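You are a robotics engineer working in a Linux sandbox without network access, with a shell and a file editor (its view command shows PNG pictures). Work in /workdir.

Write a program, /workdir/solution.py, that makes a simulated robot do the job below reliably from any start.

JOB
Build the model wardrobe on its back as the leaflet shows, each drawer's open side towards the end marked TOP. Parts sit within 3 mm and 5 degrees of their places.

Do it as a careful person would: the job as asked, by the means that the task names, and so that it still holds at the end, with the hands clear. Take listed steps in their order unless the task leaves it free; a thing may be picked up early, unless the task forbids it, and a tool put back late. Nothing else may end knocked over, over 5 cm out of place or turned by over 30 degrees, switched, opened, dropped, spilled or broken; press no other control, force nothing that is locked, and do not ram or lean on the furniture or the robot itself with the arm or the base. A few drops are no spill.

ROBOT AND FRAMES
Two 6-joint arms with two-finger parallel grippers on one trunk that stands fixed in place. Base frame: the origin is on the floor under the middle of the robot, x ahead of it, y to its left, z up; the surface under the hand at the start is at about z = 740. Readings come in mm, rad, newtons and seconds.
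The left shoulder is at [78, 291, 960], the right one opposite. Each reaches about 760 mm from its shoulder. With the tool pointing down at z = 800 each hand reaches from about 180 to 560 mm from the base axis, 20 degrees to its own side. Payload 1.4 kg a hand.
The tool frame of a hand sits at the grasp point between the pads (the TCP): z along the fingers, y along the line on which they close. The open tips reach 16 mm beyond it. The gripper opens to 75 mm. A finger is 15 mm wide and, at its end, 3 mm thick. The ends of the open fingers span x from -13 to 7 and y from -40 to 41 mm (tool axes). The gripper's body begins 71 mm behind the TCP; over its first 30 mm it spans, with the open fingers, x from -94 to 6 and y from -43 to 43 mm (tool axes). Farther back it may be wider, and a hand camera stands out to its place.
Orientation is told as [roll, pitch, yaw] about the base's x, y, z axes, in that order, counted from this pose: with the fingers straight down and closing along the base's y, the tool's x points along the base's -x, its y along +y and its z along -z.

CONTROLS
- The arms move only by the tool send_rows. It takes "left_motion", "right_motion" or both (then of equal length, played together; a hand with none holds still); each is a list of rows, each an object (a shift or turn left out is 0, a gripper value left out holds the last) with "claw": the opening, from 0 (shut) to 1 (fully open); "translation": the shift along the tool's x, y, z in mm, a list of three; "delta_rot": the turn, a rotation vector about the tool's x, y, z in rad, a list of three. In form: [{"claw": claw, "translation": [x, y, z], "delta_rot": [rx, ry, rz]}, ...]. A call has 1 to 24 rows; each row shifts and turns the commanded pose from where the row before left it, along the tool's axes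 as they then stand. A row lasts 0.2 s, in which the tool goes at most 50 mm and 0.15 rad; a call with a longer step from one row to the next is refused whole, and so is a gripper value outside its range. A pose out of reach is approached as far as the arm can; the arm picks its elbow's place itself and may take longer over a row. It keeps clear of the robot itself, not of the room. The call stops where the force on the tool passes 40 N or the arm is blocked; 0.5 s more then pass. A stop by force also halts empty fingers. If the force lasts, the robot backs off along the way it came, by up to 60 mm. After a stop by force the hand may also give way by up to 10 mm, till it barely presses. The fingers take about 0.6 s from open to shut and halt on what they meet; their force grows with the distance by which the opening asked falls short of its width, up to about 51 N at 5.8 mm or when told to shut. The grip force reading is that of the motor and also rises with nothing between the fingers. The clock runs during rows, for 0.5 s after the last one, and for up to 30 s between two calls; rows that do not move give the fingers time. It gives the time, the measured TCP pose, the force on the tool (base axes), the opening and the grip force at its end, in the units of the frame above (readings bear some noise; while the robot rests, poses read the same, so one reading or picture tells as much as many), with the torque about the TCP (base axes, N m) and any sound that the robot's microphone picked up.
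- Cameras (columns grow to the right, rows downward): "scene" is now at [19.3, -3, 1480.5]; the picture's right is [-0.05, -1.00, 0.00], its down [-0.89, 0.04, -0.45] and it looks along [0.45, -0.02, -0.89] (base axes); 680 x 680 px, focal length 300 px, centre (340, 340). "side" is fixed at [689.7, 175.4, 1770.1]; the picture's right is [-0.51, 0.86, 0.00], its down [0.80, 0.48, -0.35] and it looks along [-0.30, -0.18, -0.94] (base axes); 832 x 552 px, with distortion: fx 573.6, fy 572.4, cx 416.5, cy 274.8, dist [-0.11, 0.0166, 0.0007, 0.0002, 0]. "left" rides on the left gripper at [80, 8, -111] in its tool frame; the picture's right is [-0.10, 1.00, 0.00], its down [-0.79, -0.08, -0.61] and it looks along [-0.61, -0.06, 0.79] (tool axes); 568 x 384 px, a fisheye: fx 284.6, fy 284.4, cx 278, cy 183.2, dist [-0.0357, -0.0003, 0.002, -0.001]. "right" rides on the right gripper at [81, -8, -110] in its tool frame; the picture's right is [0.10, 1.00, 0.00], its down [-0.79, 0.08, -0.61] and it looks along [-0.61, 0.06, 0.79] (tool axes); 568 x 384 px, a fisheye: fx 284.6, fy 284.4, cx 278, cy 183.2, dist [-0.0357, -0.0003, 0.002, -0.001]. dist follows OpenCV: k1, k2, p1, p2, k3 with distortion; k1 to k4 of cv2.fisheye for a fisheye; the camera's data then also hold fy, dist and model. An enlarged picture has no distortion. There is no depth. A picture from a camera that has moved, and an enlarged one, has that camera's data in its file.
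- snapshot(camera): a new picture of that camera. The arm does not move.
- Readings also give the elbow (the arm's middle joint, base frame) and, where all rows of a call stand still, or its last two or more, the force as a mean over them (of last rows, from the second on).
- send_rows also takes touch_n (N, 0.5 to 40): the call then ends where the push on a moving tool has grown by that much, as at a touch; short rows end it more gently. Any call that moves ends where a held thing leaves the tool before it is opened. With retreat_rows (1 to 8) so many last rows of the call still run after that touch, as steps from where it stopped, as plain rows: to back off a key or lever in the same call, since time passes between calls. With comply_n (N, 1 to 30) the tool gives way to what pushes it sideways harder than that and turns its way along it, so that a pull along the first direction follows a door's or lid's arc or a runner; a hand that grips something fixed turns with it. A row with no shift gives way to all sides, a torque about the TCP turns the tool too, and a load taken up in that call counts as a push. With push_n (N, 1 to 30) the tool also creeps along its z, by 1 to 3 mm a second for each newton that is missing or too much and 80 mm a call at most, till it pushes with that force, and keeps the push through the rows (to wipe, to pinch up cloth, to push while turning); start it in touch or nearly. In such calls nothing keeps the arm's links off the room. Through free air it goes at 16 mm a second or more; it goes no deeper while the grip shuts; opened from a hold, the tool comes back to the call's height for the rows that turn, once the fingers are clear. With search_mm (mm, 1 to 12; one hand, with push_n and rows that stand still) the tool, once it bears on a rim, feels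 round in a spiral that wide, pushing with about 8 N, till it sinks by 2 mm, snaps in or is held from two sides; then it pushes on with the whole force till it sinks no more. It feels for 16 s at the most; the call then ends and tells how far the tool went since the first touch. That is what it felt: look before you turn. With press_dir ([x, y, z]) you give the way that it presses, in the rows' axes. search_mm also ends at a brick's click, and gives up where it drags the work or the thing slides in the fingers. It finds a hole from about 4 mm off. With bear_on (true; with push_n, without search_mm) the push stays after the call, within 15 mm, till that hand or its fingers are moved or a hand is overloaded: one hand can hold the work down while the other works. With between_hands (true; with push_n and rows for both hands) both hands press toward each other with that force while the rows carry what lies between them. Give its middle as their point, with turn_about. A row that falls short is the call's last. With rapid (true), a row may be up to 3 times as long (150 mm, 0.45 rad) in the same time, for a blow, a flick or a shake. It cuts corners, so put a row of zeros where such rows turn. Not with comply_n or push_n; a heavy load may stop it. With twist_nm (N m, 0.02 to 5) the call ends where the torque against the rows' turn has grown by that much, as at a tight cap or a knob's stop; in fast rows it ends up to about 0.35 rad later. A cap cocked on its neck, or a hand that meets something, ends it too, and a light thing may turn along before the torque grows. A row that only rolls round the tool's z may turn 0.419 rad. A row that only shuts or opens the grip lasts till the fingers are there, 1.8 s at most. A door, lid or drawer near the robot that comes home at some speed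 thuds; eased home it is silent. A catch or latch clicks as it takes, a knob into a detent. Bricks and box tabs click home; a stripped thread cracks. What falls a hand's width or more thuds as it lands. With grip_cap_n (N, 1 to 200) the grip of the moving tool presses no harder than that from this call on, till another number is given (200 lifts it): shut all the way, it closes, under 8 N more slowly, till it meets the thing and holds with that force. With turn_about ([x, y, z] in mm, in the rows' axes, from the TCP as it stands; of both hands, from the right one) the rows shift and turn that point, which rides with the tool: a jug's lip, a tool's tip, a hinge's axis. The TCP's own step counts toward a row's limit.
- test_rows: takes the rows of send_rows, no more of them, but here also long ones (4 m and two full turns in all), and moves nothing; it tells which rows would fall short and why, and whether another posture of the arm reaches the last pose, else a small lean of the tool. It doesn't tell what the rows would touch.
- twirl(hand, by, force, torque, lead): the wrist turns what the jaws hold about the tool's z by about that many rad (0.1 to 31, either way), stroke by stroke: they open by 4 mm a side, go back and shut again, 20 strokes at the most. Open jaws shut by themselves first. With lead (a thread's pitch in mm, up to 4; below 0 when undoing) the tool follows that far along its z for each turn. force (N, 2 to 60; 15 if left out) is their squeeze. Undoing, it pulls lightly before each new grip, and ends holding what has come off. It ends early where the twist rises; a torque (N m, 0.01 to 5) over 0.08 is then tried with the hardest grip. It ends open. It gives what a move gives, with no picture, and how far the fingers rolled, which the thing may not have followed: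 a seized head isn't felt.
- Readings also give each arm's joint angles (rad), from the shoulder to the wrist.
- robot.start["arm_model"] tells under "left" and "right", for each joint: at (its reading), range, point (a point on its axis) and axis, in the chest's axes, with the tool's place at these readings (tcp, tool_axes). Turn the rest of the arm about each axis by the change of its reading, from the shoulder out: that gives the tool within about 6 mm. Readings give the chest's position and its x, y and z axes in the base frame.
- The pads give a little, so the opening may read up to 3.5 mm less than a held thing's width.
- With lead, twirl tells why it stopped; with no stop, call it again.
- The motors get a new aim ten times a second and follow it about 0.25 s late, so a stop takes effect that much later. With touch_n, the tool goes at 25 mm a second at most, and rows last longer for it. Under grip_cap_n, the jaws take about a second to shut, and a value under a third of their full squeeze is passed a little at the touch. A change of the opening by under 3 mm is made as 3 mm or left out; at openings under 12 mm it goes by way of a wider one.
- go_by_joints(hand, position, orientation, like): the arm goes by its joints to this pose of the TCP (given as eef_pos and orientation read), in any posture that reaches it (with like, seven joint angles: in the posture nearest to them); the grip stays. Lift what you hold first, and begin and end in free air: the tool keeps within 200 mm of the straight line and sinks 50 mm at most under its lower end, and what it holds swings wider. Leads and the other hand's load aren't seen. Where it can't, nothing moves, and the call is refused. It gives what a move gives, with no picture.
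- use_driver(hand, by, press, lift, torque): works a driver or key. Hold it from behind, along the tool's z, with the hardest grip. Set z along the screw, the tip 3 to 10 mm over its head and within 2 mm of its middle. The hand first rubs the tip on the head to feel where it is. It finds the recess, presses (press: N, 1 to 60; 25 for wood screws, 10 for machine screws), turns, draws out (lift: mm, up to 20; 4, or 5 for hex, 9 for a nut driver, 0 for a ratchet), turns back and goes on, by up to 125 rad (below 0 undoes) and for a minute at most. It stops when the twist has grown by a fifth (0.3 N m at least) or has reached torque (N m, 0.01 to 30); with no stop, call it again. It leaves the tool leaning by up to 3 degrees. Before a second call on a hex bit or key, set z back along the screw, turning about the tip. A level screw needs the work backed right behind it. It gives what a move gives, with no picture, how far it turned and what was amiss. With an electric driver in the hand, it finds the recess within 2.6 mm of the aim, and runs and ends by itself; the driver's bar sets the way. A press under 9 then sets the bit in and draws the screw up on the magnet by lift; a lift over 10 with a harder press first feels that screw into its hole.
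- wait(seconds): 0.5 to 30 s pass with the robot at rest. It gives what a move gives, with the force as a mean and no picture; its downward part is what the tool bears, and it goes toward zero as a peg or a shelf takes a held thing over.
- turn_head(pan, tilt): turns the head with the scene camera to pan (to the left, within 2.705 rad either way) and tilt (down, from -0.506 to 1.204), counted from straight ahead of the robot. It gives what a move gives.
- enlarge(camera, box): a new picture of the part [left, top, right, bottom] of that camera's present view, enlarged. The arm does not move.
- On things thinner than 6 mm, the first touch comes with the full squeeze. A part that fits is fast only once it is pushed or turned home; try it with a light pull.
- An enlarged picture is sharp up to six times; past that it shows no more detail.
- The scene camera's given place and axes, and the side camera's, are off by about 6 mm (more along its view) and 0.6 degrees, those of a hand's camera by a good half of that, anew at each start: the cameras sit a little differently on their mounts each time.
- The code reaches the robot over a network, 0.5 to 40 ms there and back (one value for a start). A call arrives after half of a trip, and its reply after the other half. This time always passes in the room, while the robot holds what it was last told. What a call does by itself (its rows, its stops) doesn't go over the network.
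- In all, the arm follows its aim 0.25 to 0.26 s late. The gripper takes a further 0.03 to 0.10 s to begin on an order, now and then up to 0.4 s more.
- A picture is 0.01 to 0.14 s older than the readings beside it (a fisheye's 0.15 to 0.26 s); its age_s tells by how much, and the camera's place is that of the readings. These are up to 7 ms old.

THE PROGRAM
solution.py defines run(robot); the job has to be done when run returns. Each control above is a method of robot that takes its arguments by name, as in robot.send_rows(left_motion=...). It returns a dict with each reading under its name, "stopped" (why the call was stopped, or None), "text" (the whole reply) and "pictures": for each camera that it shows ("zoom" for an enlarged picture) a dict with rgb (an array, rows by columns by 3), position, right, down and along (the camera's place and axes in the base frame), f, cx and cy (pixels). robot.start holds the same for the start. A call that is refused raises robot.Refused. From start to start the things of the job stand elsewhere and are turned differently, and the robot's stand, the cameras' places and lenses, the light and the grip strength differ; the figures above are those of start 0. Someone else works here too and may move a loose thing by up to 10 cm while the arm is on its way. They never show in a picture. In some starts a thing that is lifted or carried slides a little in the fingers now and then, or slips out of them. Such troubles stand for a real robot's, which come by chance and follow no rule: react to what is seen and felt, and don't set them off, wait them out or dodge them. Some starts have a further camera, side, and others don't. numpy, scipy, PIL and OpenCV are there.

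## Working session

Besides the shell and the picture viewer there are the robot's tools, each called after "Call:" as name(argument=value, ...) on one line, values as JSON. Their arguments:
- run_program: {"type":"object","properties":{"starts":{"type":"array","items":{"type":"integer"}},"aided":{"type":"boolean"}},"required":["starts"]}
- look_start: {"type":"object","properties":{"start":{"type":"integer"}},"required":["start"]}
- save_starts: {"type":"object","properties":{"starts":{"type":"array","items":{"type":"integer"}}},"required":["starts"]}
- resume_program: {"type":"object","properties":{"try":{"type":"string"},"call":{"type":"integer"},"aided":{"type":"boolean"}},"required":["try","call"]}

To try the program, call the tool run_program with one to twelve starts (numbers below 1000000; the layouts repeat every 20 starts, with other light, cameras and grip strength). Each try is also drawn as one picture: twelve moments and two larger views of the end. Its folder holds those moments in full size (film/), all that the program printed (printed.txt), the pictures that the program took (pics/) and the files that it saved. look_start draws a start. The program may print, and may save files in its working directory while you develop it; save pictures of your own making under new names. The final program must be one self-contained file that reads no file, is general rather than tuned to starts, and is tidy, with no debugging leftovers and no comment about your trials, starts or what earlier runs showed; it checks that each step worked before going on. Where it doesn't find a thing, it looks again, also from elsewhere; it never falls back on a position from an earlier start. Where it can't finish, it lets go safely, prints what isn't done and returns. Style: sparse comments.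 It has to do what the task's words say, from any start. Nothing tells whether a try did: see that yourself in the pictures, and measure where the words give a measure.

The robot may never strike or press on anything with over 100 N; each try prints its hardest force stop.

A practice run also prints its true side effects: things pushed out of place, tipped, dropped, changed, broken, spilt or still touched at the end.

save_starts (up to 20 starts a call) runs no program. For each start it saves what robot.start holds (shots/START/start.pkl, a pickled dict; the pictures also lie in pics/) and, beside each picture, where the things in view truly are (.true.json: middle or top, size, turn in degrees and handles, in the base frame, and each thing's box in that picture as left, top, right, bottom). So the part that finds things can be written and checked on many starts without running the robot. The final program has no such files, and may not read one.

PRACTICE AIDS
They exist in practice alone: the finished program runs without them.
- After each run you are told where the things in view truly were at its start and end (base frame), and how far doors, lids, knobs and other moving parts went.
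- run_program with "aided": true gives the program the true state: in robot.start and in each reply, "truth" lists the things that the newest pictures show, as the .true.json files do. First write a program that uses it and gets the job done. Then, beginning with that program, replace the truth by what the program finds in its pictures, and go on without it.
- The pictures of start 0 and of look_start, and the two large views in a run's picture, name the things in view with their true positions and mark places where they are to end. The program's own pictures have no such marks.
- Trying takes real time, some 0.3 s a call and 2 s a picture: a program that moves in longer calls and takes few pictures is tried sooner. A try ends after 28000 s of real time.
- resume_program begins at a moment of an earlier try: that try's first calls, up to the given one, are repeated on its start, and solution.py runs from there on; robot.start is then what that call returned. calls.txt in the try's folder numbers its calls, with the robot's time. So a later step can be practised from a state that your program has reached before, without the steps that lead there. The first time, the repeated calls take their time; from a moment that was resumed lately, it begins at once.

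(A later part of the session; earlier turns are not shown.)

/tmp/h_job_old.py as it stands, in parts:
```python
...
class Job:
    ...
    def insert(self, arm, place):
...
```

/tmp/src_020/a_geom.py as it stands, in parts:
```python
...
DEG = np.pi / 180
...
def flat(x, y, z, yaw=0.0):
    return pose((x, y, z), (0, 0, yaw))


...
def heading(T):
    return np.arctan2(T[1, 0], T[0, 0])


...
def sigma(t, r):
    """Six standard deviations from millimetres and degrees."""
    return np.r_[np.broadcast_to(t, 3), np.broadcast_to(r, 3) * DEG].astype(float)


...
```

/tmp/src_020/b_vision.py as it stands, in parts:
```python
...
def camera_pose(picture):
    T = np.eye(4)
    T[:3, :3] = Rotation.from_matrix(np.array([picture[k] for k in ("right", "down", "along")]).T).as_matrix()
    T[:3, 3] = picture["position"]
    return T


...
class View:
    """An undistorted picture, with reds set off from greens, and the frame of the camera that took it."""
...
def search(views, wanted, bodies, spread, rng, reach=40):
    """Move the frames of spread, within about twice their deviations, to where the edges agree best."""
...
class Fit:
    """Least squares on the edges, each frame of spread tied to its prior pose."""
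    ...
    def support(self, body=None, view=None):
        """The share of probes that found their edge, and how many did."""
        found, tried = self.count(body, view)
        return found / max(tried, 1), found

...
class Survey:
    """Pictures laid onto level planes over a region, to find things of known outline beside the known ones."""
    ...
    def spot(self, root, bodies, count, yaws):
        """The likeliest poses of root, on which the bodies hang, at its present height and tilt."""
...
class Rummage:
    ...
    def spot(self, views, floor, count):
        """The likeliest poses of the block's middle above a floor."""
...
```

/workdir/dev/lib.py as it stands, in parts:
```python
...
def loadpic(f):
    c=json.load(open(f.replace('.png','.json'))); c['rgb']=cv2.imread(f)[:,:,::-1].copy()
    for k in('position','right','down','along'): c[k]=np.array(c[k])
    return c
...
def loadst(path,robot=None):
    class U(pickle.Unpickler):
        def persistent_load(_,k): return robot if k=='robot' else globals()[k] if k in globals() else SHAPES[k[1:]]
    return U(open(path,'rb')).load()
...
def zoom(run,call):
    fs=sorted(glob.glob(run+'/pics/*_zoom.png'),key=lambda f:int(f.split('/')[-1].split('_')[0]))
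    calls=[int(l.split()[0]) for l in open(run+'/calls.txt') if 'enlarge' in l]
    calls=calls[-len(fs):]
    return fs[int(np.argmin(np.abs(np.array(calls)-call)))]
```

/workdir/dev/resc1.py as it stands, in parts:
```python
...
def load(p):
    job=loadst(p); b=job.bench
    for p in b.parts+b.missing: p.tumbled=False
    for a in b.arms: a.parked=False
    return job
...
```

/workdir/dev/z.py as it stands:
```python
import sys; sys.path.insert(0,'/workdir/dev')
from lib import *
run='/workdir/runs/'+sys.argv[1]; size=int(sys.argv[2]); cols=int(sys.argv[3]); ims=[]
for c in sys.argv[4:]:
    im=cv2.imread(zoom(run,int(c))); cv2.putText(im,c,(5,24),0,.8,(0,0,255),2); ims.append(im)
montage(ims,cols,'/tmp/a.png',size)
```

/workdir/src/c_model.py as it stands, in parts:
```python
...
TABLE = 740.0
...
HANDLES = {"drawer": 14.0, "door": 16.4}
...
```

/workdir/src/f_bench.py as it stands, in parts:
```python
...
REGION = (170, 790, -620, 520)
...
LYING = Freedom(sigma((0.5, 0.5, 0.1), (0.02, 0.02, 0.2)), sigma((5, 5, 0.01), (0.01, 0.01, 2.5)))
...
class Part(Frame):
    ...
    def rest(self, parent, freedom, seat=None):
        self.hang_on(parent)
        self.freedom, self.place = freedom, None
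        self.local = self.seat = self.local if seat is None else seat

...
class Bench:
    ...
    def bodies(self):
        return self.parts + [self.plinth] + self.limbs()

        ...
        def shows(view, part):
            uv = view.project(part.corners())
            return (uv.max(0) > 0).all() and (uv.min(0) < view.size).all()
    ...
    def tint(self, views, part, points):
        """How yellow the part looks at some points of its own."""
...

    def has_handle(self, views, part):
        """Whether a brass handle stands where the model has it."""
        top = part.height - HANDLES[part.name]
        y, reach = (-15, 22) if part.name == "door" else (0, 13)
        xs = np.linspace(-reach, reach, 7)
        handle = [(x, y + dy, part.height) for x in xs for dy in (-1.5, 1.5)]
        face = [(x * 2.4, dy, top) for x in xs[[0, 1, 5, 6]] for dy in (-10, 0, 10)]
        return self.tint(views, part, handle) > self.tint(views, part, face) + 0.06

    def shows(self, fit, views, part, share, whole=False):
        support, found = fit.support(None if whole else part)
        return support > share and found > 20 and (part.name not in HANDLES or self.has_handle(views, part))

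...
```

```bash
cd /workdir; sed -n 217,390p src/b_vision.py; cat dev/resc1.py
```

```text
def edge_field(rgb, free):
    """Edge strength, by the cosine and sine of twice the edge's angle from the first axis."""
    gx, gy = (cv2.Sobel(rgb, -1, *d, scale=1 / 8) for d in ((0, 1), (1, 0)))
    power = (gx * gx + gy * gy).sum(2) + 1e-6
    weight = np.clip(np.sqrt(power) / (rgb.mean(2) + 40) / 0.04 - 0.2, 0, 1) / power * free
    return np.dstack([(gy * gy - gx * gx).sum(2) * weight, -2 * (gx * gy).sum(2) * weight])


class Survey:
    """Pictures laid onto level planes over a region, to find things of known outline beside the known ones."""

    def __init__(self, views, region, known, cell):
        self.views, self.origin, self.cell = views, np.array(region[::2], float), cell
        self.masks = [view.covered(known) for view in views]
        steps = [np.arange(lo + cell / 4, hi, cell / 2) for lo, hi in (region[:2], region[2:])]
        self.grid = np.stack(np.meshgrid(*[s[:len(s) // 2 * 2] for s in steps], indexing="ij"), -1)
        self.cells = np.array(self.grid.shape[:2]) // 2

    def plane(self, z):
        points = np.dstack([self.grid, np.full(self.grid.shape[:2], z)])
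        rgb = np.zeros(points.shape, np.float32)
        seen, free = np.zeros((2,) + points.shape[:2], bool)
        for view, mask in zip(self.views, self.masks):
            uv = view.project(points)
            fresh = view.inside(uv) & ~seen
            if fresh.any():
                rgb[fresh] = view.colours(uv[fresh])
                free[fresh] = ~mask[tuple(uv[fresh].astype(int).T[::-1])]
                seen |= fresh
        return cv2.GaussianBlur(cv2.resize(edge_field(rgb, free), self.cells[::-1], interpolation=cv2.INTER_AREA), (0, 0), 0.6)

    @staticmethod
    def template(bodies):
        """Points and directions of the level edges that show from above, height by height."""
        rows = []
        for body in bodies:
            edges, sharp = body.shape.outline(apply(inv(body.world), 1e5 * UP))
            for a, b in apply(body.world, edges[sharp]):
                if abs(a[2] - b[2]) < 1:
                    s = np.arange(0.75, np.linalg.norm(b - a), 1.5)[:, None] / np.linalg.norm(b - a)
                    rows.append(np.c_[a + s * (b - a), np.full(len(s), np.arctan2(*(b - a)[1::-1]))])
        rows = np.concatenate(rows)
        for body, rise in itertools.product(bodies, (1.0, 5.0, 20.0)):
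            rows = rows[box_distance(apply(inv(body.world), rows[:, :3] + rise * UP), body.shape.boxes) > 0.1]
        levels, level = np.unique(rows[:, 2].round(), return_inverse=True)
        return [(z, rows[level == k]) for k, z in enumerate(levels) if (level == k).mean() > 0.1]

    def spot(self, root, bodies, count, yaws):
        """The likeliest poses of root, on which the bodies hang, at its present height and tilt."""
        kept = root.local
        root.local = lying = moved(kept, -np.r_[kept[:2, 3], 0, 0, 0, heading(kept)])
        levels = self.template(bodies)
        root.local = kept
        radius = max(np.linalg.norm(rows[:, :2], axis=1).max() for _, rows in levels)
        size = [cv2.getOptimalDFTSize(int(n + radius / self.cell)) for n in self.cells]
        spectra = [cv2.dft(np.pad(self.plane(z), [(0, s - n) for s, n in zip(size, self.cells)] + [(0, 0)]))
                   for z, _ in levels]
        found = []
        for yaw in np.arange(*yaws, min(1.7 * self.cell / radius, 0.1)):
            total = 0
            for spectrum, (_, rows) in zip(spectra, levels):
                cells = np.round(apply(flat(0, 0, 0, yaw), rows[:, :3])[:, :2] / self.cell).astype(int) % size
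                kernel = np.zeros_like(spectrum)
                np.add.at(kernel, tuple(cells.T), np.c_[np.cos(2 * (rows[:, 3] + yaw)), np.sin(2 * (rows[:, 3] + yaw))])
                total = total + cv2.mulSpectrums(spectrum, cv2.dft(kernel), 0, conjB=True)
            score = cv2.idft(total)[:self.cells[0], :self.cells[1], 0].copy()
            peaks = np.argwhere((score == cv2.dilate(score, np.ones((7, 7)))) & (score > 0.3 * score.max()))
            for cell in peaks[np.argsort(-score[tuple(peaks.T)])[:count]]:
                found.append((score[tuple(cell)], *(self.origin + (cell + 0.5) * self.cell), yaw))
        best = []
        for _, x, y, yaw in sorted(found, reverse=True):
            if len(best) < count and all(np.hypot(x - a, y - b) > 8 or abs(wrap(yaw - c)) > 0.3 for a, b, c in best):
                best.append((x, y, yaw))
        return [flat(x, y, 0, yaw) @ lying for x, y, yaw in best]


class Rummage:
    """Looks for a block in any pose: it is to cover what has changed in the head's view, and to fit the edges."""

    def __init__(self, before, after, unsure, half, rng):
        self.after, self.half, self.rng = after, half, rng
        old, new = (cv2.GaussianBlur(view.rgb, (0, 0), 0.8) + 25 for view in (before, after))
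        ratio = np.log(np.maximum(new, 1) / np.maximum(old, 1))
        ratio -= np.median(ratio, axis=(0, 1))
        change = np.hypot(ratio.mean(2) / 0.22, np.ptp(ratio, axis=2) / 0.09)
        self.change = np.float32(np.clip(3 * (change - 1), -1, 1) * ~after.covered(unsure))
        counts = np.clip(half // 8, 1, 8).astype(int)
        steps = [(2 * np.arange(n) + 1) / n - 1 for n in counts]
        edges, faces = [], []
        for a, (b, c) in zip(range(3), ((1, 2), (0, 2), (0, 1))):
            for signs, s in itertools.product(itertools.product((-1, 1), repeat=2), steps[a] if half[a] > 8 else ()):
                edges.append([np.insert(np.array(signs, float), a, s) * half, np.eye(3)[a], np.insert(signs, a, 0)])
            area = np.eye(3)[a] * 4 * half[b] * half[c] / counts[b] / counts[c]
            for sign, *at in itertools.product((-1, 1), steps[b], steps[c]):
                faces.append([np.insert(at, a, sign) * half, sign * area])
        self.edges, self.faces = np.float32(edges).transpose(1, 0, 2), np.float32(faces).transpose(1, 0, 2)
        self.corners = np.array(list(itertools.product(*zip(-half, half))))

    def seen_from(self, view, centres, turns, image, blur):
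        """In batches: the rows, their poses in the camera's frame, and a lookup in the blurred image."""
        eye = view.frame.world
        width = max(blur * view.f / np.linalg.norm(centres.mean(0) - eye[:3, 3]), 0.8)
        image = cv2.GaussianBlur(image, (0, 0), width)
        if image.ndim == 3:
            image /= np.maximum(np.linalg.norm(image, axis=2, keepdims=True), 0.8 / width)
        image = cv2.copyMakeBorder(image, 1, 1, 1, 1, cv2.BORDER_CONSTANT)

        def lookup(P):
            uv = np.clip(P[..., :2] / np.maximum(P[..., 2:], 1) * view.f + view.centre + 1.5, 0, view.size + 1).astype(int)
            return image[uv[..., 1], uv[..., 0]]

        for rows in np.array_split(np.arange(len(centres)), len(centres) // 4000 + 1):
            yield rows, np.float32(turns[rows].transpose(0, 2, 1) @ eye[:3, :3]), np.float32(apply(inv(eye), centres[rows])), lookup

    def score(self, views, centres, turns, blur):
        total = np.zeros(len(centres))
        points, areas = self.faces
        for rows, R, t, lookup in self.seen_from(self.after, centres, turns, self.change, blur / 2):
            area = np.maximum(-(areas @ R @ t[:, :, None])[..., 0], 0) / np.linalg.norm(t, axis=1)[:, None]
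            cover = (lookup(points @ R + t[:, None]) * area).sum(1)
            total[rows] = cover * (0.4 / area.sum(1) + 0.8 * self.half.min() / (4 * self.half.prod()))
        points, along, sides = self.edges
        for view in views:
            for rows, R, t, lookup in self.seen_from(view, centres, turns, edge_field(view.rgb, True), blur):
                shown = (-(R @ t[:, :, None]).transpose(0, 2, 1) * sides > self.half).any(2)
                P, D = points @ R + t[:, None], along @ R
                du, dv = np.moveaxis(D[..., :2] - P[..., :2] / np.maximum(P[..., 2:], 1) * D[..., 2:], 2, 0)
                agree = (lookup(P) * np.dstack([dv * dv - du * du, 2 * du * dv])).sum(2) / (du * du + dv * dv + 1e-6)
                total[rows] += (np.maximum(agree, -0.2) * shown).sum(1) / np.maximum(shown.sum(1), 1)
        return total

    def guesses(self, floor, count):
        """Random poses where the picture has changed: most are low and lie on a broad face, many of them tilted."""
        rng, half, eye = self.rng, self.half, self.after.frame.world
        lying = np.array([pose(r=r)[:3, :3] for r in ((0, np.pi / 2, 0), (np.pi / 2, 0, 0), (0, 0, 0))])
        lying = lying[rng.choice(3, count, p=half ** -0.7 / (half ** -0.7).sum())]
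        tilt = rng.normal(size=(count, 3)) * np.minimum(40 / half.max() * np.sqrt(half / half.max()), 0.5)
        turns = Rotation.from_rotvec(rng.uniform(0, 2 * np.pi, (count, 1)) * UP).as_matrix() @ lying
        turns = turns @ Rotation.from_rotvec(tilt * (rng.random((count, 1)) < 0.6)).as_matrix()
        odds = np.maximum(cv2.blur(self.change, (9, 9)) + 0.5, 1e-6).ravel().astype(float) ** 2
        v, u = np.unravel_index(rng.choice(len(odds), count, p=odds / odds.sum()), self.change.shape)
        rays = np.c_[(np.c_[u, v] - self.after.centre) / self.after.f, np.ones(count)] @ eye[:3, :3].T
        height = floor + np.abs(turns[:, 2]) @ half + 85 * rng.random(count) ** 3
        return eye[:3, 3] + rays * ((height - eye[2, 3]) / rays[:, 2])[:, None], turns

    def spot(self, views, floor, count):
        """The likeliest poses of the block's middle above a floor."""
        rng, half = self.rng, self.half
        centres, turns = self.guesses(floor, 40000)
        for blur in (6, 5, 4, 3.2, 2.5, 2, 1.5, 1.2, 1, 0.8, 0.6, 0):
            above = centres[:, 2] - np.abs(turns[:, 2]) @ half - floor
            order = np.argsort(np.maximum(-2 - above, 0) / 20 + above / 1000 - self.score(views, centres, turns, blur))[:3000]
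            if blur:
                marks = np.c_[centres[order], np.abs(turns[order]) @ half, turns[order, 0, 0] * turns[order, 1, 0] * half[0]]
                first = np.sort(np.unique((marks / (2 * blur + 3)).round(), axis=0, return_index=True)[1])
                best = np.repeat(order[first[:int(60 * blur)]], int(80 / blur))
                scale = rng.random((len(best), 1)) * (np.diff(best, prepend=-1) == 0)[:, None] * 1.6 * blur
                ray = centres[best] - self.after.frame.world[:3, 3]
                shift = rng.normal(size=ray.shape) + ray / np.linalg.norm(ray, axis=1)[:, None] * rng.normal(0, 2, scale.shape)
                swing = rng.normal(size=ray.shape) / np.hypot(np.roll(half, 1), np.roll(half, 2))
                centres, turns = centres[best] + shift * scale, turns[best] @ Rotation.from_rotvec(swing * scale).as_matrix()
        found = []
        for k in order:
            T = pose(centres[k], Rotation.from_matrix(turns[k]).as_rotvec())
            if len(found) < count and all(cKDTree(apply(S, self.corners)).query(apply(T, self.corners))[0].max() > 8 for S in found):
                found.append(T)
        return found
import sys; sys.path.insert(0,'/workdir/dev')
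from lib import *
def load(p):
    job=loadst(p); b=job.bench
    for p in b.parts+b.missing: p.tumbled=False
    for a in b.arms: a.parked=False
    return job
def show(g): return None if g is None else (g.arm.side,round(g.cost,1),g.width,g.tool[:3,3].round(0),g.tool[:3,2].round(2),g.tool[:3,1].round(2))
def trial(ck,step,T):
    job=load(ck); b=job.bench; P=job.planner
    name,place=STEPS[step]
    part=next(p for p in b.parts if p.name==name and p.place is None)
    b.lay(part,T); part.step=step
    t=time.time(); g=P.first_grip(part,place)
    print(name,T[:3,3],'%.1fs'%(time.time()-t),show(g),g and upright(g))
    for k in range(4):
        if g is None: return
        t=time.time()
        if upright(g) and P.grips(part,P.goals(part,place),NARROW,[g._replace(cost=0)]): print('   insert'); return
        plan=not upright(g) and P.hand_over(part,place,g._replace(cost=0))
        if plan: g=plan[1]; print('   pass %.1fs'%(time.time()-t),round(plan[0],1),show(g),plan[2][:3,3],plan[2][:3,2]); continue
        try: spot=P.resting_spot(part,place,g)
        except Trouble as e: print('   ',e); return
        part.rest(None,LYING if spot[2,2]>.5 else FALLEN,spot); g=P.first_grip(part,place); print('   rest %.1fs'%(time.time()-t),spot[:3,3],spot[:3,2],show(g))
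run='/workdir/runs/016_start1/'
cks={}
for l in open(run+'log.txt'):
    if 'CHECKPOINT' in l: cks.setdefault(int(l.split('CHECKPOINT')[1].replace('[',' ').replace('(',' ').replace(',',' ').split()[0]),run+'ck%04d.pkl'%int(l.split()[0]))
print({k:v[-8:-4] for k,v in cks.items()})
job=load(cks[1]); print([(p.name,p.world[:2,3].round(),round(heading(p.world)/DEG)) for p in job.bench.parts if p.parent is None])
B=job.bench.back.world
def lie(x,y,z,yaw,roll=90): return flat(x,y,z,yaw*DEG)@pose(r=(roll*DEG,0,0))
x,y=B[:2,3]
if __name__=='__main__':
  trial(cks[1],1,lie(x,y,TABLE+DECK+4.5,10))
  trial(cks[1],1,lie(x,y,TABLE+DECK+4.5,10,-90))
  trial(cks[1],1,lie(x,y-20,TABLE+DECK+4.5,170))
  trial(cks[6],6,lie(260,200,TABLE+2.9,30))
  trial(cks[8],8,lie(260,-200,TABLE+2.9,70))
  trial(cks[5],5,lie(260,200,TABLE+4,70,0))
  trial(cks[12],12,lie(280,-400,TABLE+18.3,70))
  trial(cks[12],12,lie(280,-400,TABLE+18.3,70,-90))
  trial(cks[12],15,lie(280,250,TABLE+8,70,168))
```

```bash
cd /workdir; awk '$1>=1555 && $1<=1615' runs/022_start7/log.txt | grep -v "improve\|obs top" | cut -c1-170 | head -30; awk '$1>=1473 && $1<=1503' runs/022_start7/log.txt | grep -v "improve\|obs top" | cut -c1-170 | head -30; ls runs/022_start7/o15[89]* runs/022_start7/o160*
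```

```text
1555 2834 281 hover [ 5.44 -0.2  23.35  5.18  2.79 33.55]
1565 2852 282 line up [ 6  4 16] [ 6.46  4.42  3.57  6.24  4.36 13.23] [-0.03 -0.   -0.02  0.  ] [-0.4  0.4 -1.1]
1574 2866 282 line up [ 6  4 16] [ 7.26  4.26  3.57  6.74  3.23 14.45] [-0.15 -0.    0.1   0.  ] [-1.   0.5 -1.1]
1577 2871 283 work in [ 6. -2.  7.] [0. 0.] [ 5.47  3.46 -0.4   5.16  3.9   8.09] [-0.12 -0.    0.03 -0.  ] [ 0.6 -0.3 -0.4]
1580 2892 284 work in [ 6. -2.  7.] [-1.8  0. ] [ 5.65  2.7  -2.99  5.43  4.43  4.92] [-0.08 -0.   -0.01 -0.  ] [ 1.3 -0.6 -1.2]
1583 2898 285 line up [-2. -2.  4.] [ 1.41  3.13 -1.94  1.33  2.93  3.5 ] [ 0.04 -0.    0.05 -0.  ] [-1.9  0.4 -0.4]
1586 2905 286 work in [-2. -4. -5.] [0. 0.] [-1.7   3.29 -2.83 -2.09  3.73 -3.63] [-0.34 -0.    0.05 -0.  ] [ 1.2 -0.3  0.6]
1589 2917 287 door 0.5 [-0.86  3.21 -3.07 -1.58  3.53 -4.22] [-0.18 -0.    0.53 -0.  ] [ 1.2 -1.3  1.2]
1592 2929 288 door 1.1 [-0.68  3.17 -3.26 -1.49  3.36 -4.36] [-0.25 -0.    0.56 -0.  ] [0.3 0.6 3.3]
1595 2938 289 door 1.7 [-0.77  3.13 -3.35 -1.54  3.26 -4.4 ] [-0.18 -0.    0.59 -0.  ] [ 0.6 -0.6  5.2]
1598 2945 290 door 2.3 [-0.77  3.03 -3.5  -1.54  3.13 -4.47] [-0.2  -0.    0.57 -0.  ] [-0.1 -0.1  4. ]
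1601 2954 291 door 2.9 [-0.83  2.93 -3.66 -1.56  2.98 -4.49] [-0.18 -0.    0.54  0.  ] [-0.7 -0.1  3.7]
1604 2964 292 door 3.5 [-0.73  2.9  -3.33 -1.52  2.89 -4.5 ] [-0.22 -0.    0.57 -0.  ] [ 1.4 -0.2  3.5]
1608 2976 293 settle door [  0.69 109.  ] [-0.5  -1.78  4.22 -2.72  0.98  0.32]
1612 2986 295 built 0.99/160 0.95/88 1.00/108 1.00/5 1.00/2 0.80/61 0.99/177 1.00/65 0.96/24 1.00/25 0.88/23 1.00/1 0.99/66 0.94/112 0.99/86 1.00/83 0.98/63
1612 2986 295 UNSEATED door [-0.21 -3.17  4.34 -5.35  0.6   0.19]
1613 2988 295 CHECKPOINT [16  0]
1613 2988 295 PLAN door left 1.53 [ -1.   -14.65  24.7 ] [ 0.  0. -1.] [0. 1. 0.]
1473 2632 266 hover [ 4.76  5.33 19.51  3.63  5.18 33.82]
1477 2641 266 line up [ 6  4 16] [ 5.64  3.38  2.5   4.86  3.62 14.16] [-0.1  -0.    0.37  0.  ] [ 0.6 -0.3 -1.5]
1480 2647 267 work in [ 6.  -7.4  7. ] [0. 0.] [ 6.03  3.21 -7.09  4.94  3.78  6.87] [-0.11 -0.    0.54  0.  ] [ 0.8 -0.4 -0.5]
1483 2653 267 line up [-2.  -7.4  4. ] [ 0.1   3.97 -9.8  -1.13  3.91  3.21] [-0.57  0.    0.27  0.  ] [ 1.4 -1.1 -1.9]
1486 2663 268 work in [ -2.   -9.4 -10.4] [0. 0.] [-0.01  2.91 -8.62 -0.87  1.74 -5.92] [-0.54 -0.    0.3   0.  ] [0.  0.8 0.2]
1489 2678 270 door -1.5 [-0.48  0.23 -7.64 -1.03  0.77 -7.03] [-0.26  0.    0.28  0.  ] [-1.   0.4 -0.9]
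1492 2687 270 door -2.5 [-0.21 -0.3  -7.38 -0.63  0.47 -6.89] [-0.18  0.    0.23  0.  ] [-0.6  1.4  0.2]
1495 2697 270 door -3.5 [-0.17 -0.31 -7.1  -0.57  0.07 -6.66] [-0.15  0.    0.25  0.  ] [-1.1  2.7  0.1]
1499 2705 272 settle door [ 0.99 91.  ] [ 0.26  0.22 -0.15  0.17 -0.04  0.03]
1503 2719 273 built 0.99/218 0.97/113 1.00/123 1.00/59 0.98/49 0.92/84 0.98/175 1.00/65 1.00/24 1.00/27 0.93/25 0.94/33 0.99/107 0.99/87 1.00/95 0.99/71
runs/022_start7/o1580.jpg
runs/022_start7/o1583.jpg
runs/022_start7/o1586.jpg
runs/022_start7/o1589.jpg
runs/022_start7/o1592.jpg
runs/022_start7/o1595.jpg
runs/022_start7/o1598.jpg
runs/022_start7/o1601.jpg
runs/022_start7/o1604.jpg
runs/022_start7/o1608.jpg
```

```bash
cd /workdir; head -16 runs/022_start8/log.txt | cut -c1-140; cat runs/022_start8/printed.txt | head -20; python3 -c "
import json
for t in json.load(open('shots/8/pics/000_scene.true.json')) if isinstance(json.load(open('shots/8/pics/000_scene.true.json')),list) else json.load(open('shots/8/pics/000_scene.true.json')).values(): print(str(t)[:200])
" | grep -i drawer | head; python3 dev/z.py 022_start8 450 3 5 6 7 8 9 10
```

```text
   0    0   1 CHECKPOINT [0 0]
  10   12   2 discover left rack 0.95 [461.36 210.16 741.01] -0.08
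  10   15   4 discover right rack 0.95 [ 460.51 -240.19  739.46] -0.1
  10   17   5 discover back 0.99 [383.37  -7.08 740.64] -7.82
  10   23   8 discover stand 0.78 [469.19 419.44 739.75] 0.02
  10   31  12 discover door 0.98 [439.21 336.91 740.08] 4.09
  10   37  15 discover door 0.97 [276.9  276.17 740.12] 92.53
  10   43  18 discover drawer 0.98 [ 552.02 -426.03  739.68] 54.93
  10   43  18 facing 1 0.51
  10   51  22 discover drawer 0.96 [ 420.67 -453.88  739.77] 129.96
  10   58  25 discover drawer None [  0.   0. 740.] 0.0
  12   70  26 mount left [ 0.95 72.  ] [-4.56  3.75  4.17  0.01  0.   -0.  ]
  14   72  26    obs top 0.96/836 own 0.97/837  dh [ 3.1 -4.3  0.8 -0.1 -4.3 -0.5]  motor [0. 0. 0. 0. 0. 0.]
  17   76  27    obs top 0.95/788 own 0.95/596  dh [ 0.3 -1.  -2.1  0.1 -0.4  0. ]  motor [0. 0. 0. 0. 0. 0.]
  20   81  27    obs top 0.96/793 own 0.96/587  dh [-1.4 -0.7  0.1  0.1 -0.1 -0.4]  motor [0. 0. 0. 0. 0. 0.]
  20   81  27 pull [-30.68  -8.04   0.  ] -7.81
Setback: the roof doesn't find its slot.
Setback: the right arm stopped in row 6 (right hand): the held thing left the tool; the commanded pose is now the measured one.
Setback: the divider is not where it was.
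Setback: the divider is not where it was.
Setback: the divider is not where it was.
Not done: divider, rail, long shelf, long shelf, short shelf, short shelf, short shelf, short shelf, drawer, drawer, drawer, door, door.
```

View /tmp/a.png

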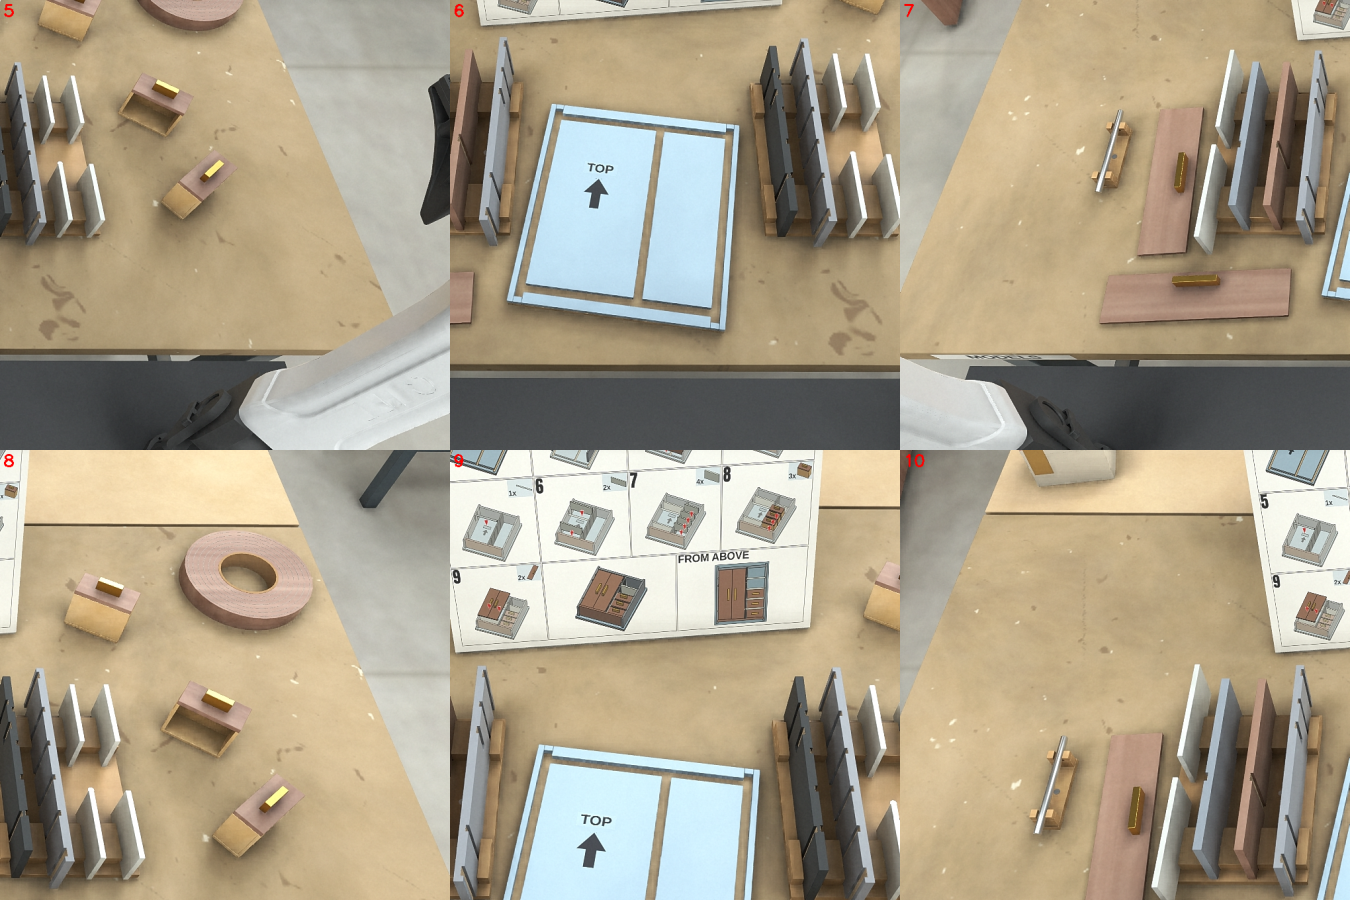

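```bash
cd /workdir; ls runs/022_start8/ck00* ; cat > dev/disc1.py <<'E'
import sys; sys.path.insert(0,'/workdir/dev')
from lib import *
import lib
run='/workdir/runs/'+sys.argv[1]
ck=sorted(glob.glob(run+'/ck*.pkl'))[1]
job=loadst(ck); b=job.bench
views=[]
for c in range(5,11):
    pic=loadpic(zoom(run,c)); b.head.local=camera_pose(pic); views.append(View(pic,b.eye))
print([p.name for p in b.missing])
part=b.missing[0]; b.parts.append(part); part.rest(None,LYING,flat(0,0,TABLE))
others=[x for x in b.bodies() if x is not part]
for T in Survey(views,REGION,others,2).spot(part,[part],14,(0,np.pi)):
    part.local=T; spread={part: sigma((3,3,0.3),(0.3,0.3,1.5))}
    search(views,[part],b.bodies(),spread,b.rng,14); fit=Fit(views,[part],b.bodies(),spread)
    print(T[:2,3],round(heading(T)/DEG),fit.support(),b.has_handle(views,part),part.local[:2,3])
E
OMP_NUM_THREADS=1 timeout 200 python3 dev/disc1.py 022_start8; python3 - <<'E'
import json,glob
f=glob.glob('/workdir/shots/8/pics/*scene*.true.json')[0]
d=json.load(open(f)); print(str(d)[:100])
for t in (d if isinstance(d,list) else d.get('things',[])):
    if 'drawer' in str(t): print(str(t)[:260])
E
```

```text
runs/022_start8/ck0000.pkl
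runs/022_start8/ck0048.pkl
['drawer']
[ 733. -331.] 61 (np.float64(0.8409090909090909), np.float64(185.0)) False [ 732.93 -330.6 ]
[713.  27.] 160 (np.float64(0.4523809523809524), np.float64(38.0)) True [713.14  23.38]
[ 743. -145.] 94 (np.float64(0.37), np.float64(37.0)) False [ 742.97 -145.93]
[211. 181.] 89 (np.float64(0.2033898305084746), np.float64(24.0)) False [216.   177.27]
[211. 171.] 89 (np.float64(0.17054263565891473), np.float64(22.0)) False [217.43 171.04]
[ 741. -125.] 89 (np.float64(0.4639175257731959), np.float64(45.0)) False [ 744.37 -124.29]
[707.   9.] 160 (np.float64(0.4731182795698925), np.float64(44.0)) False [705.77   4.84]
[211. 207.] 89 (np.float64(0.23387096774193547), np.float64(29.0)) False [215.52 200.68]
[ 713. -121.] 0 (np.float64(0.31958762886597936), np.float64(31.0)) False [ 714.81 -119.64]
[209. 197.] 94 (np.float64(0.24778761061946902), np.float64(28.0)) False [210.89 196.66]
[ 211. -243.] 89 (np.float64(0.15267175572519084), np.float64(20.0)) False [ 206.31 -247.23]
[745. -81.] 0 (np.float64(0.4838709677419355), np.float64(45.0)) False [742.91 -81.09]
[ 211. -231.] 89 (np.float64(0.13533834586466165), np.float64(18.0)) False [ 207.01 -233.15]
[211. 131.] 89 (np.float64(0.11811023622047244), np.float64(15.0)) False [212.39 124.16]
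{'time_s': 0.0, 'things': [{'name': 'grooved back panel', 'centre': [385.0, -12.0, 747.0], 'size': [
{'name': 'drawer bay side', 'centre': [463.0, -225.0, 782.0], 'size': [9.0, 250.0, 68.0], 'yaw': -90.0, 'tilt': 0, 'foot_top_z': [748.0, 816.0], 'box': [391, 261, 418, 355]}
{'name': 'model drawer insert', 'centre': [417.0, -456.0, 776.0], 'size': [75.0, 37.0, 73.0], 'yaw': -51.0, 'tilt': 0, 'foot_top_z': [740.0, 813.0], 'box': [474, 298, 511, 335]}
{'name': 'model drawer insert', 'centre': [729.0, -334.0, 776.0], 'size': [75.0, 37.0, 73.0], 'yaw': -119.0, 'tilt': 0, 'foot_top_z': [740.0, 813.0], 'box': [405, 219, 436, 248]}
{'name': 'model drawer insert', 'centre': [548.0, -428.0, 776.0], 'size': [75.0, 37.0, 73.0], 'yaw': 56.0, 'tilt': 0, 'foot_top_z': [740.0, 813.0], 'box': [449, 262, 486, 293]}
```

```bash
cd /workdir; python3 - <<'E'
import re
p='src/f_bench.py'; s=open(p).read()
old=s[s.index('    def has_handle'):s.index('    def shows(self, fit')]
new='''    def has_handle(self, views, part):
        """Whether a brass handle stands where the model has it; glare may bleach its top."""
        top = part.height - HANDLES[part.name]
        y, reach = (-14.65, 22) if part.name == "door" else (0, 13)
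        xs = np.linspace(-reach, reach, 7)
        face = [(x * 2.4, dy, top) for x in xs[[0, 1, 5, 6]] for dy in (-10, 0, 10)]
        crown = [(x, y + dy, part.height) for x in xs for dy in (-1.5, 1.5)]
        flanks = [(x, y + dy, top + dz) for x in xs for dy in (-3.9, 3.9) for dz in (6, 9)]
        return any(self.tint(views, part, handle) > self.tint(views, part, face) + 0.06 for handle in (crown, flanks))

'''
s=s.replace(old,new); open(p,'w').write(s)
E
OMP_NUM_THREADS=1 timeout 200 python3 dev/disc1.py 022_start8 | head -8; sed -n 1,244p src/a_geom.py | grep -n "^def \|^class \|    def "; grep -n "def hidden" -A22 src/a_geom.py
```

```text
['drawer']
[ 733. -331.] 61 (np.float64(0.8409090909090909), np.float64(185.0)) True [ 732.93 -330.6 ]
[713.  27.] 160 (np.float64(0.4523809523809524), np.float64(38.0)) True [713.14  23.38]
[ 743. -145.] 94 (np.float64(0.37), np.float64(37.0)) False [ 742.97 -145.93]
[211. 181.] 89 (np.float64(0.2033898305084746), np.float64(24.0)) False [216.   177.27]
[211. 171.] 89 (np.float64(0.17054263565891473), np.float64(22.0)) False [217.43 171.04]
[ 741. -125.] 89 (np.float64(0.4639175257731959), np.float64(45.0)) True [ 744.37 -124.29]
[707.   9.] 160 (np.float64(0.4731182795698925), np.float64(44.0)) False [705.77   4.84]
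18:def pose(t=(0, 0, 0), r=(0, 0, 0)):
25:def flat(x, y, z, yaw=0.0):
29:def inv(T):
36:def apply(T, P):
40:def rotvec(R):
44:def twist(T):
48:def heading(T):
52:def wrap(a):
56:def shifted(T, d):
62:def offset(A, B):
67:def moved(T, d):
73:def blend(A, B, s):
79:def unit(v):
83:def sigma(t, r):
90:def box(x0, x1, y0, y1, z0, z1):
94:def runs_of(flags):
99:class Shape:
102:    def __init__(self, solids, holes=(), drawn=True):
110:    def carve(self, solids, holes):
140:    def outline(self, eye):
144:class Rod(Shape):
147:    def __init__(self, length, radius):
153:    def outline(self, eye):
156:        def point(x, angle):
167:class Lines(Shape):
170:    def __init__(self, edges):
175:class Frame:
178:    def __init__(self, local, parent=None, shape=None, name=""):
182:    def world(self):
185:    def chain(self):
188:    def put(self, world):
191:    def hang_on(self, parent):
197:def crosses(boxes, origin, rays):
209:def hidden(eye, points, bodies):
223:def skin(boxes, pitch):
232:def box_distance(points, boxes):
237:def clearance(points, margins, bodies, limit=10.0):
209:def hidden(eye, points, bodies):
210-    rays = points - eye
211-    rays = rays * (1 - 0.35 / np.linalg.norm(rays, axis=1))[:, None]
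212-    out = np.zeros(len(points), bool)
213-    for body in bodies:
214-        back = inv(body.world)
215-        origin, local = apply(back, eye), rays @ back[:3, :3].T
216-        near = np.flatnonzero(crosses(body.shape.hull[None], origin, local)[:, 0] & ~out)
217-        if len(near):
218-            apart = ((origin < body.shape.boxes[:, 0]) | (origin > body.shape.boxes[:, 1])).any(1)
219-            out[near] = crosses(body.shape.boxes[apart], origin, local[near]).any(1)
220-    return out
221-
222-
223-def skin(boxes, pitch):
224-    """Points about pitch apart on the faces of boxes."""
225-    points = []
226-    for lo, hi in boxes:
227-        grid = np.stack(np.meshgrid(*[np.linspace(a, b, int((b - a) / pitch) + 2) for a, b in zip(lo, hi)]), -1)
228-        points.append(grid[((grid == lo) | (grid == hi)).any(-1)])
229-    return np.concatenate(points)
230-
231-
```

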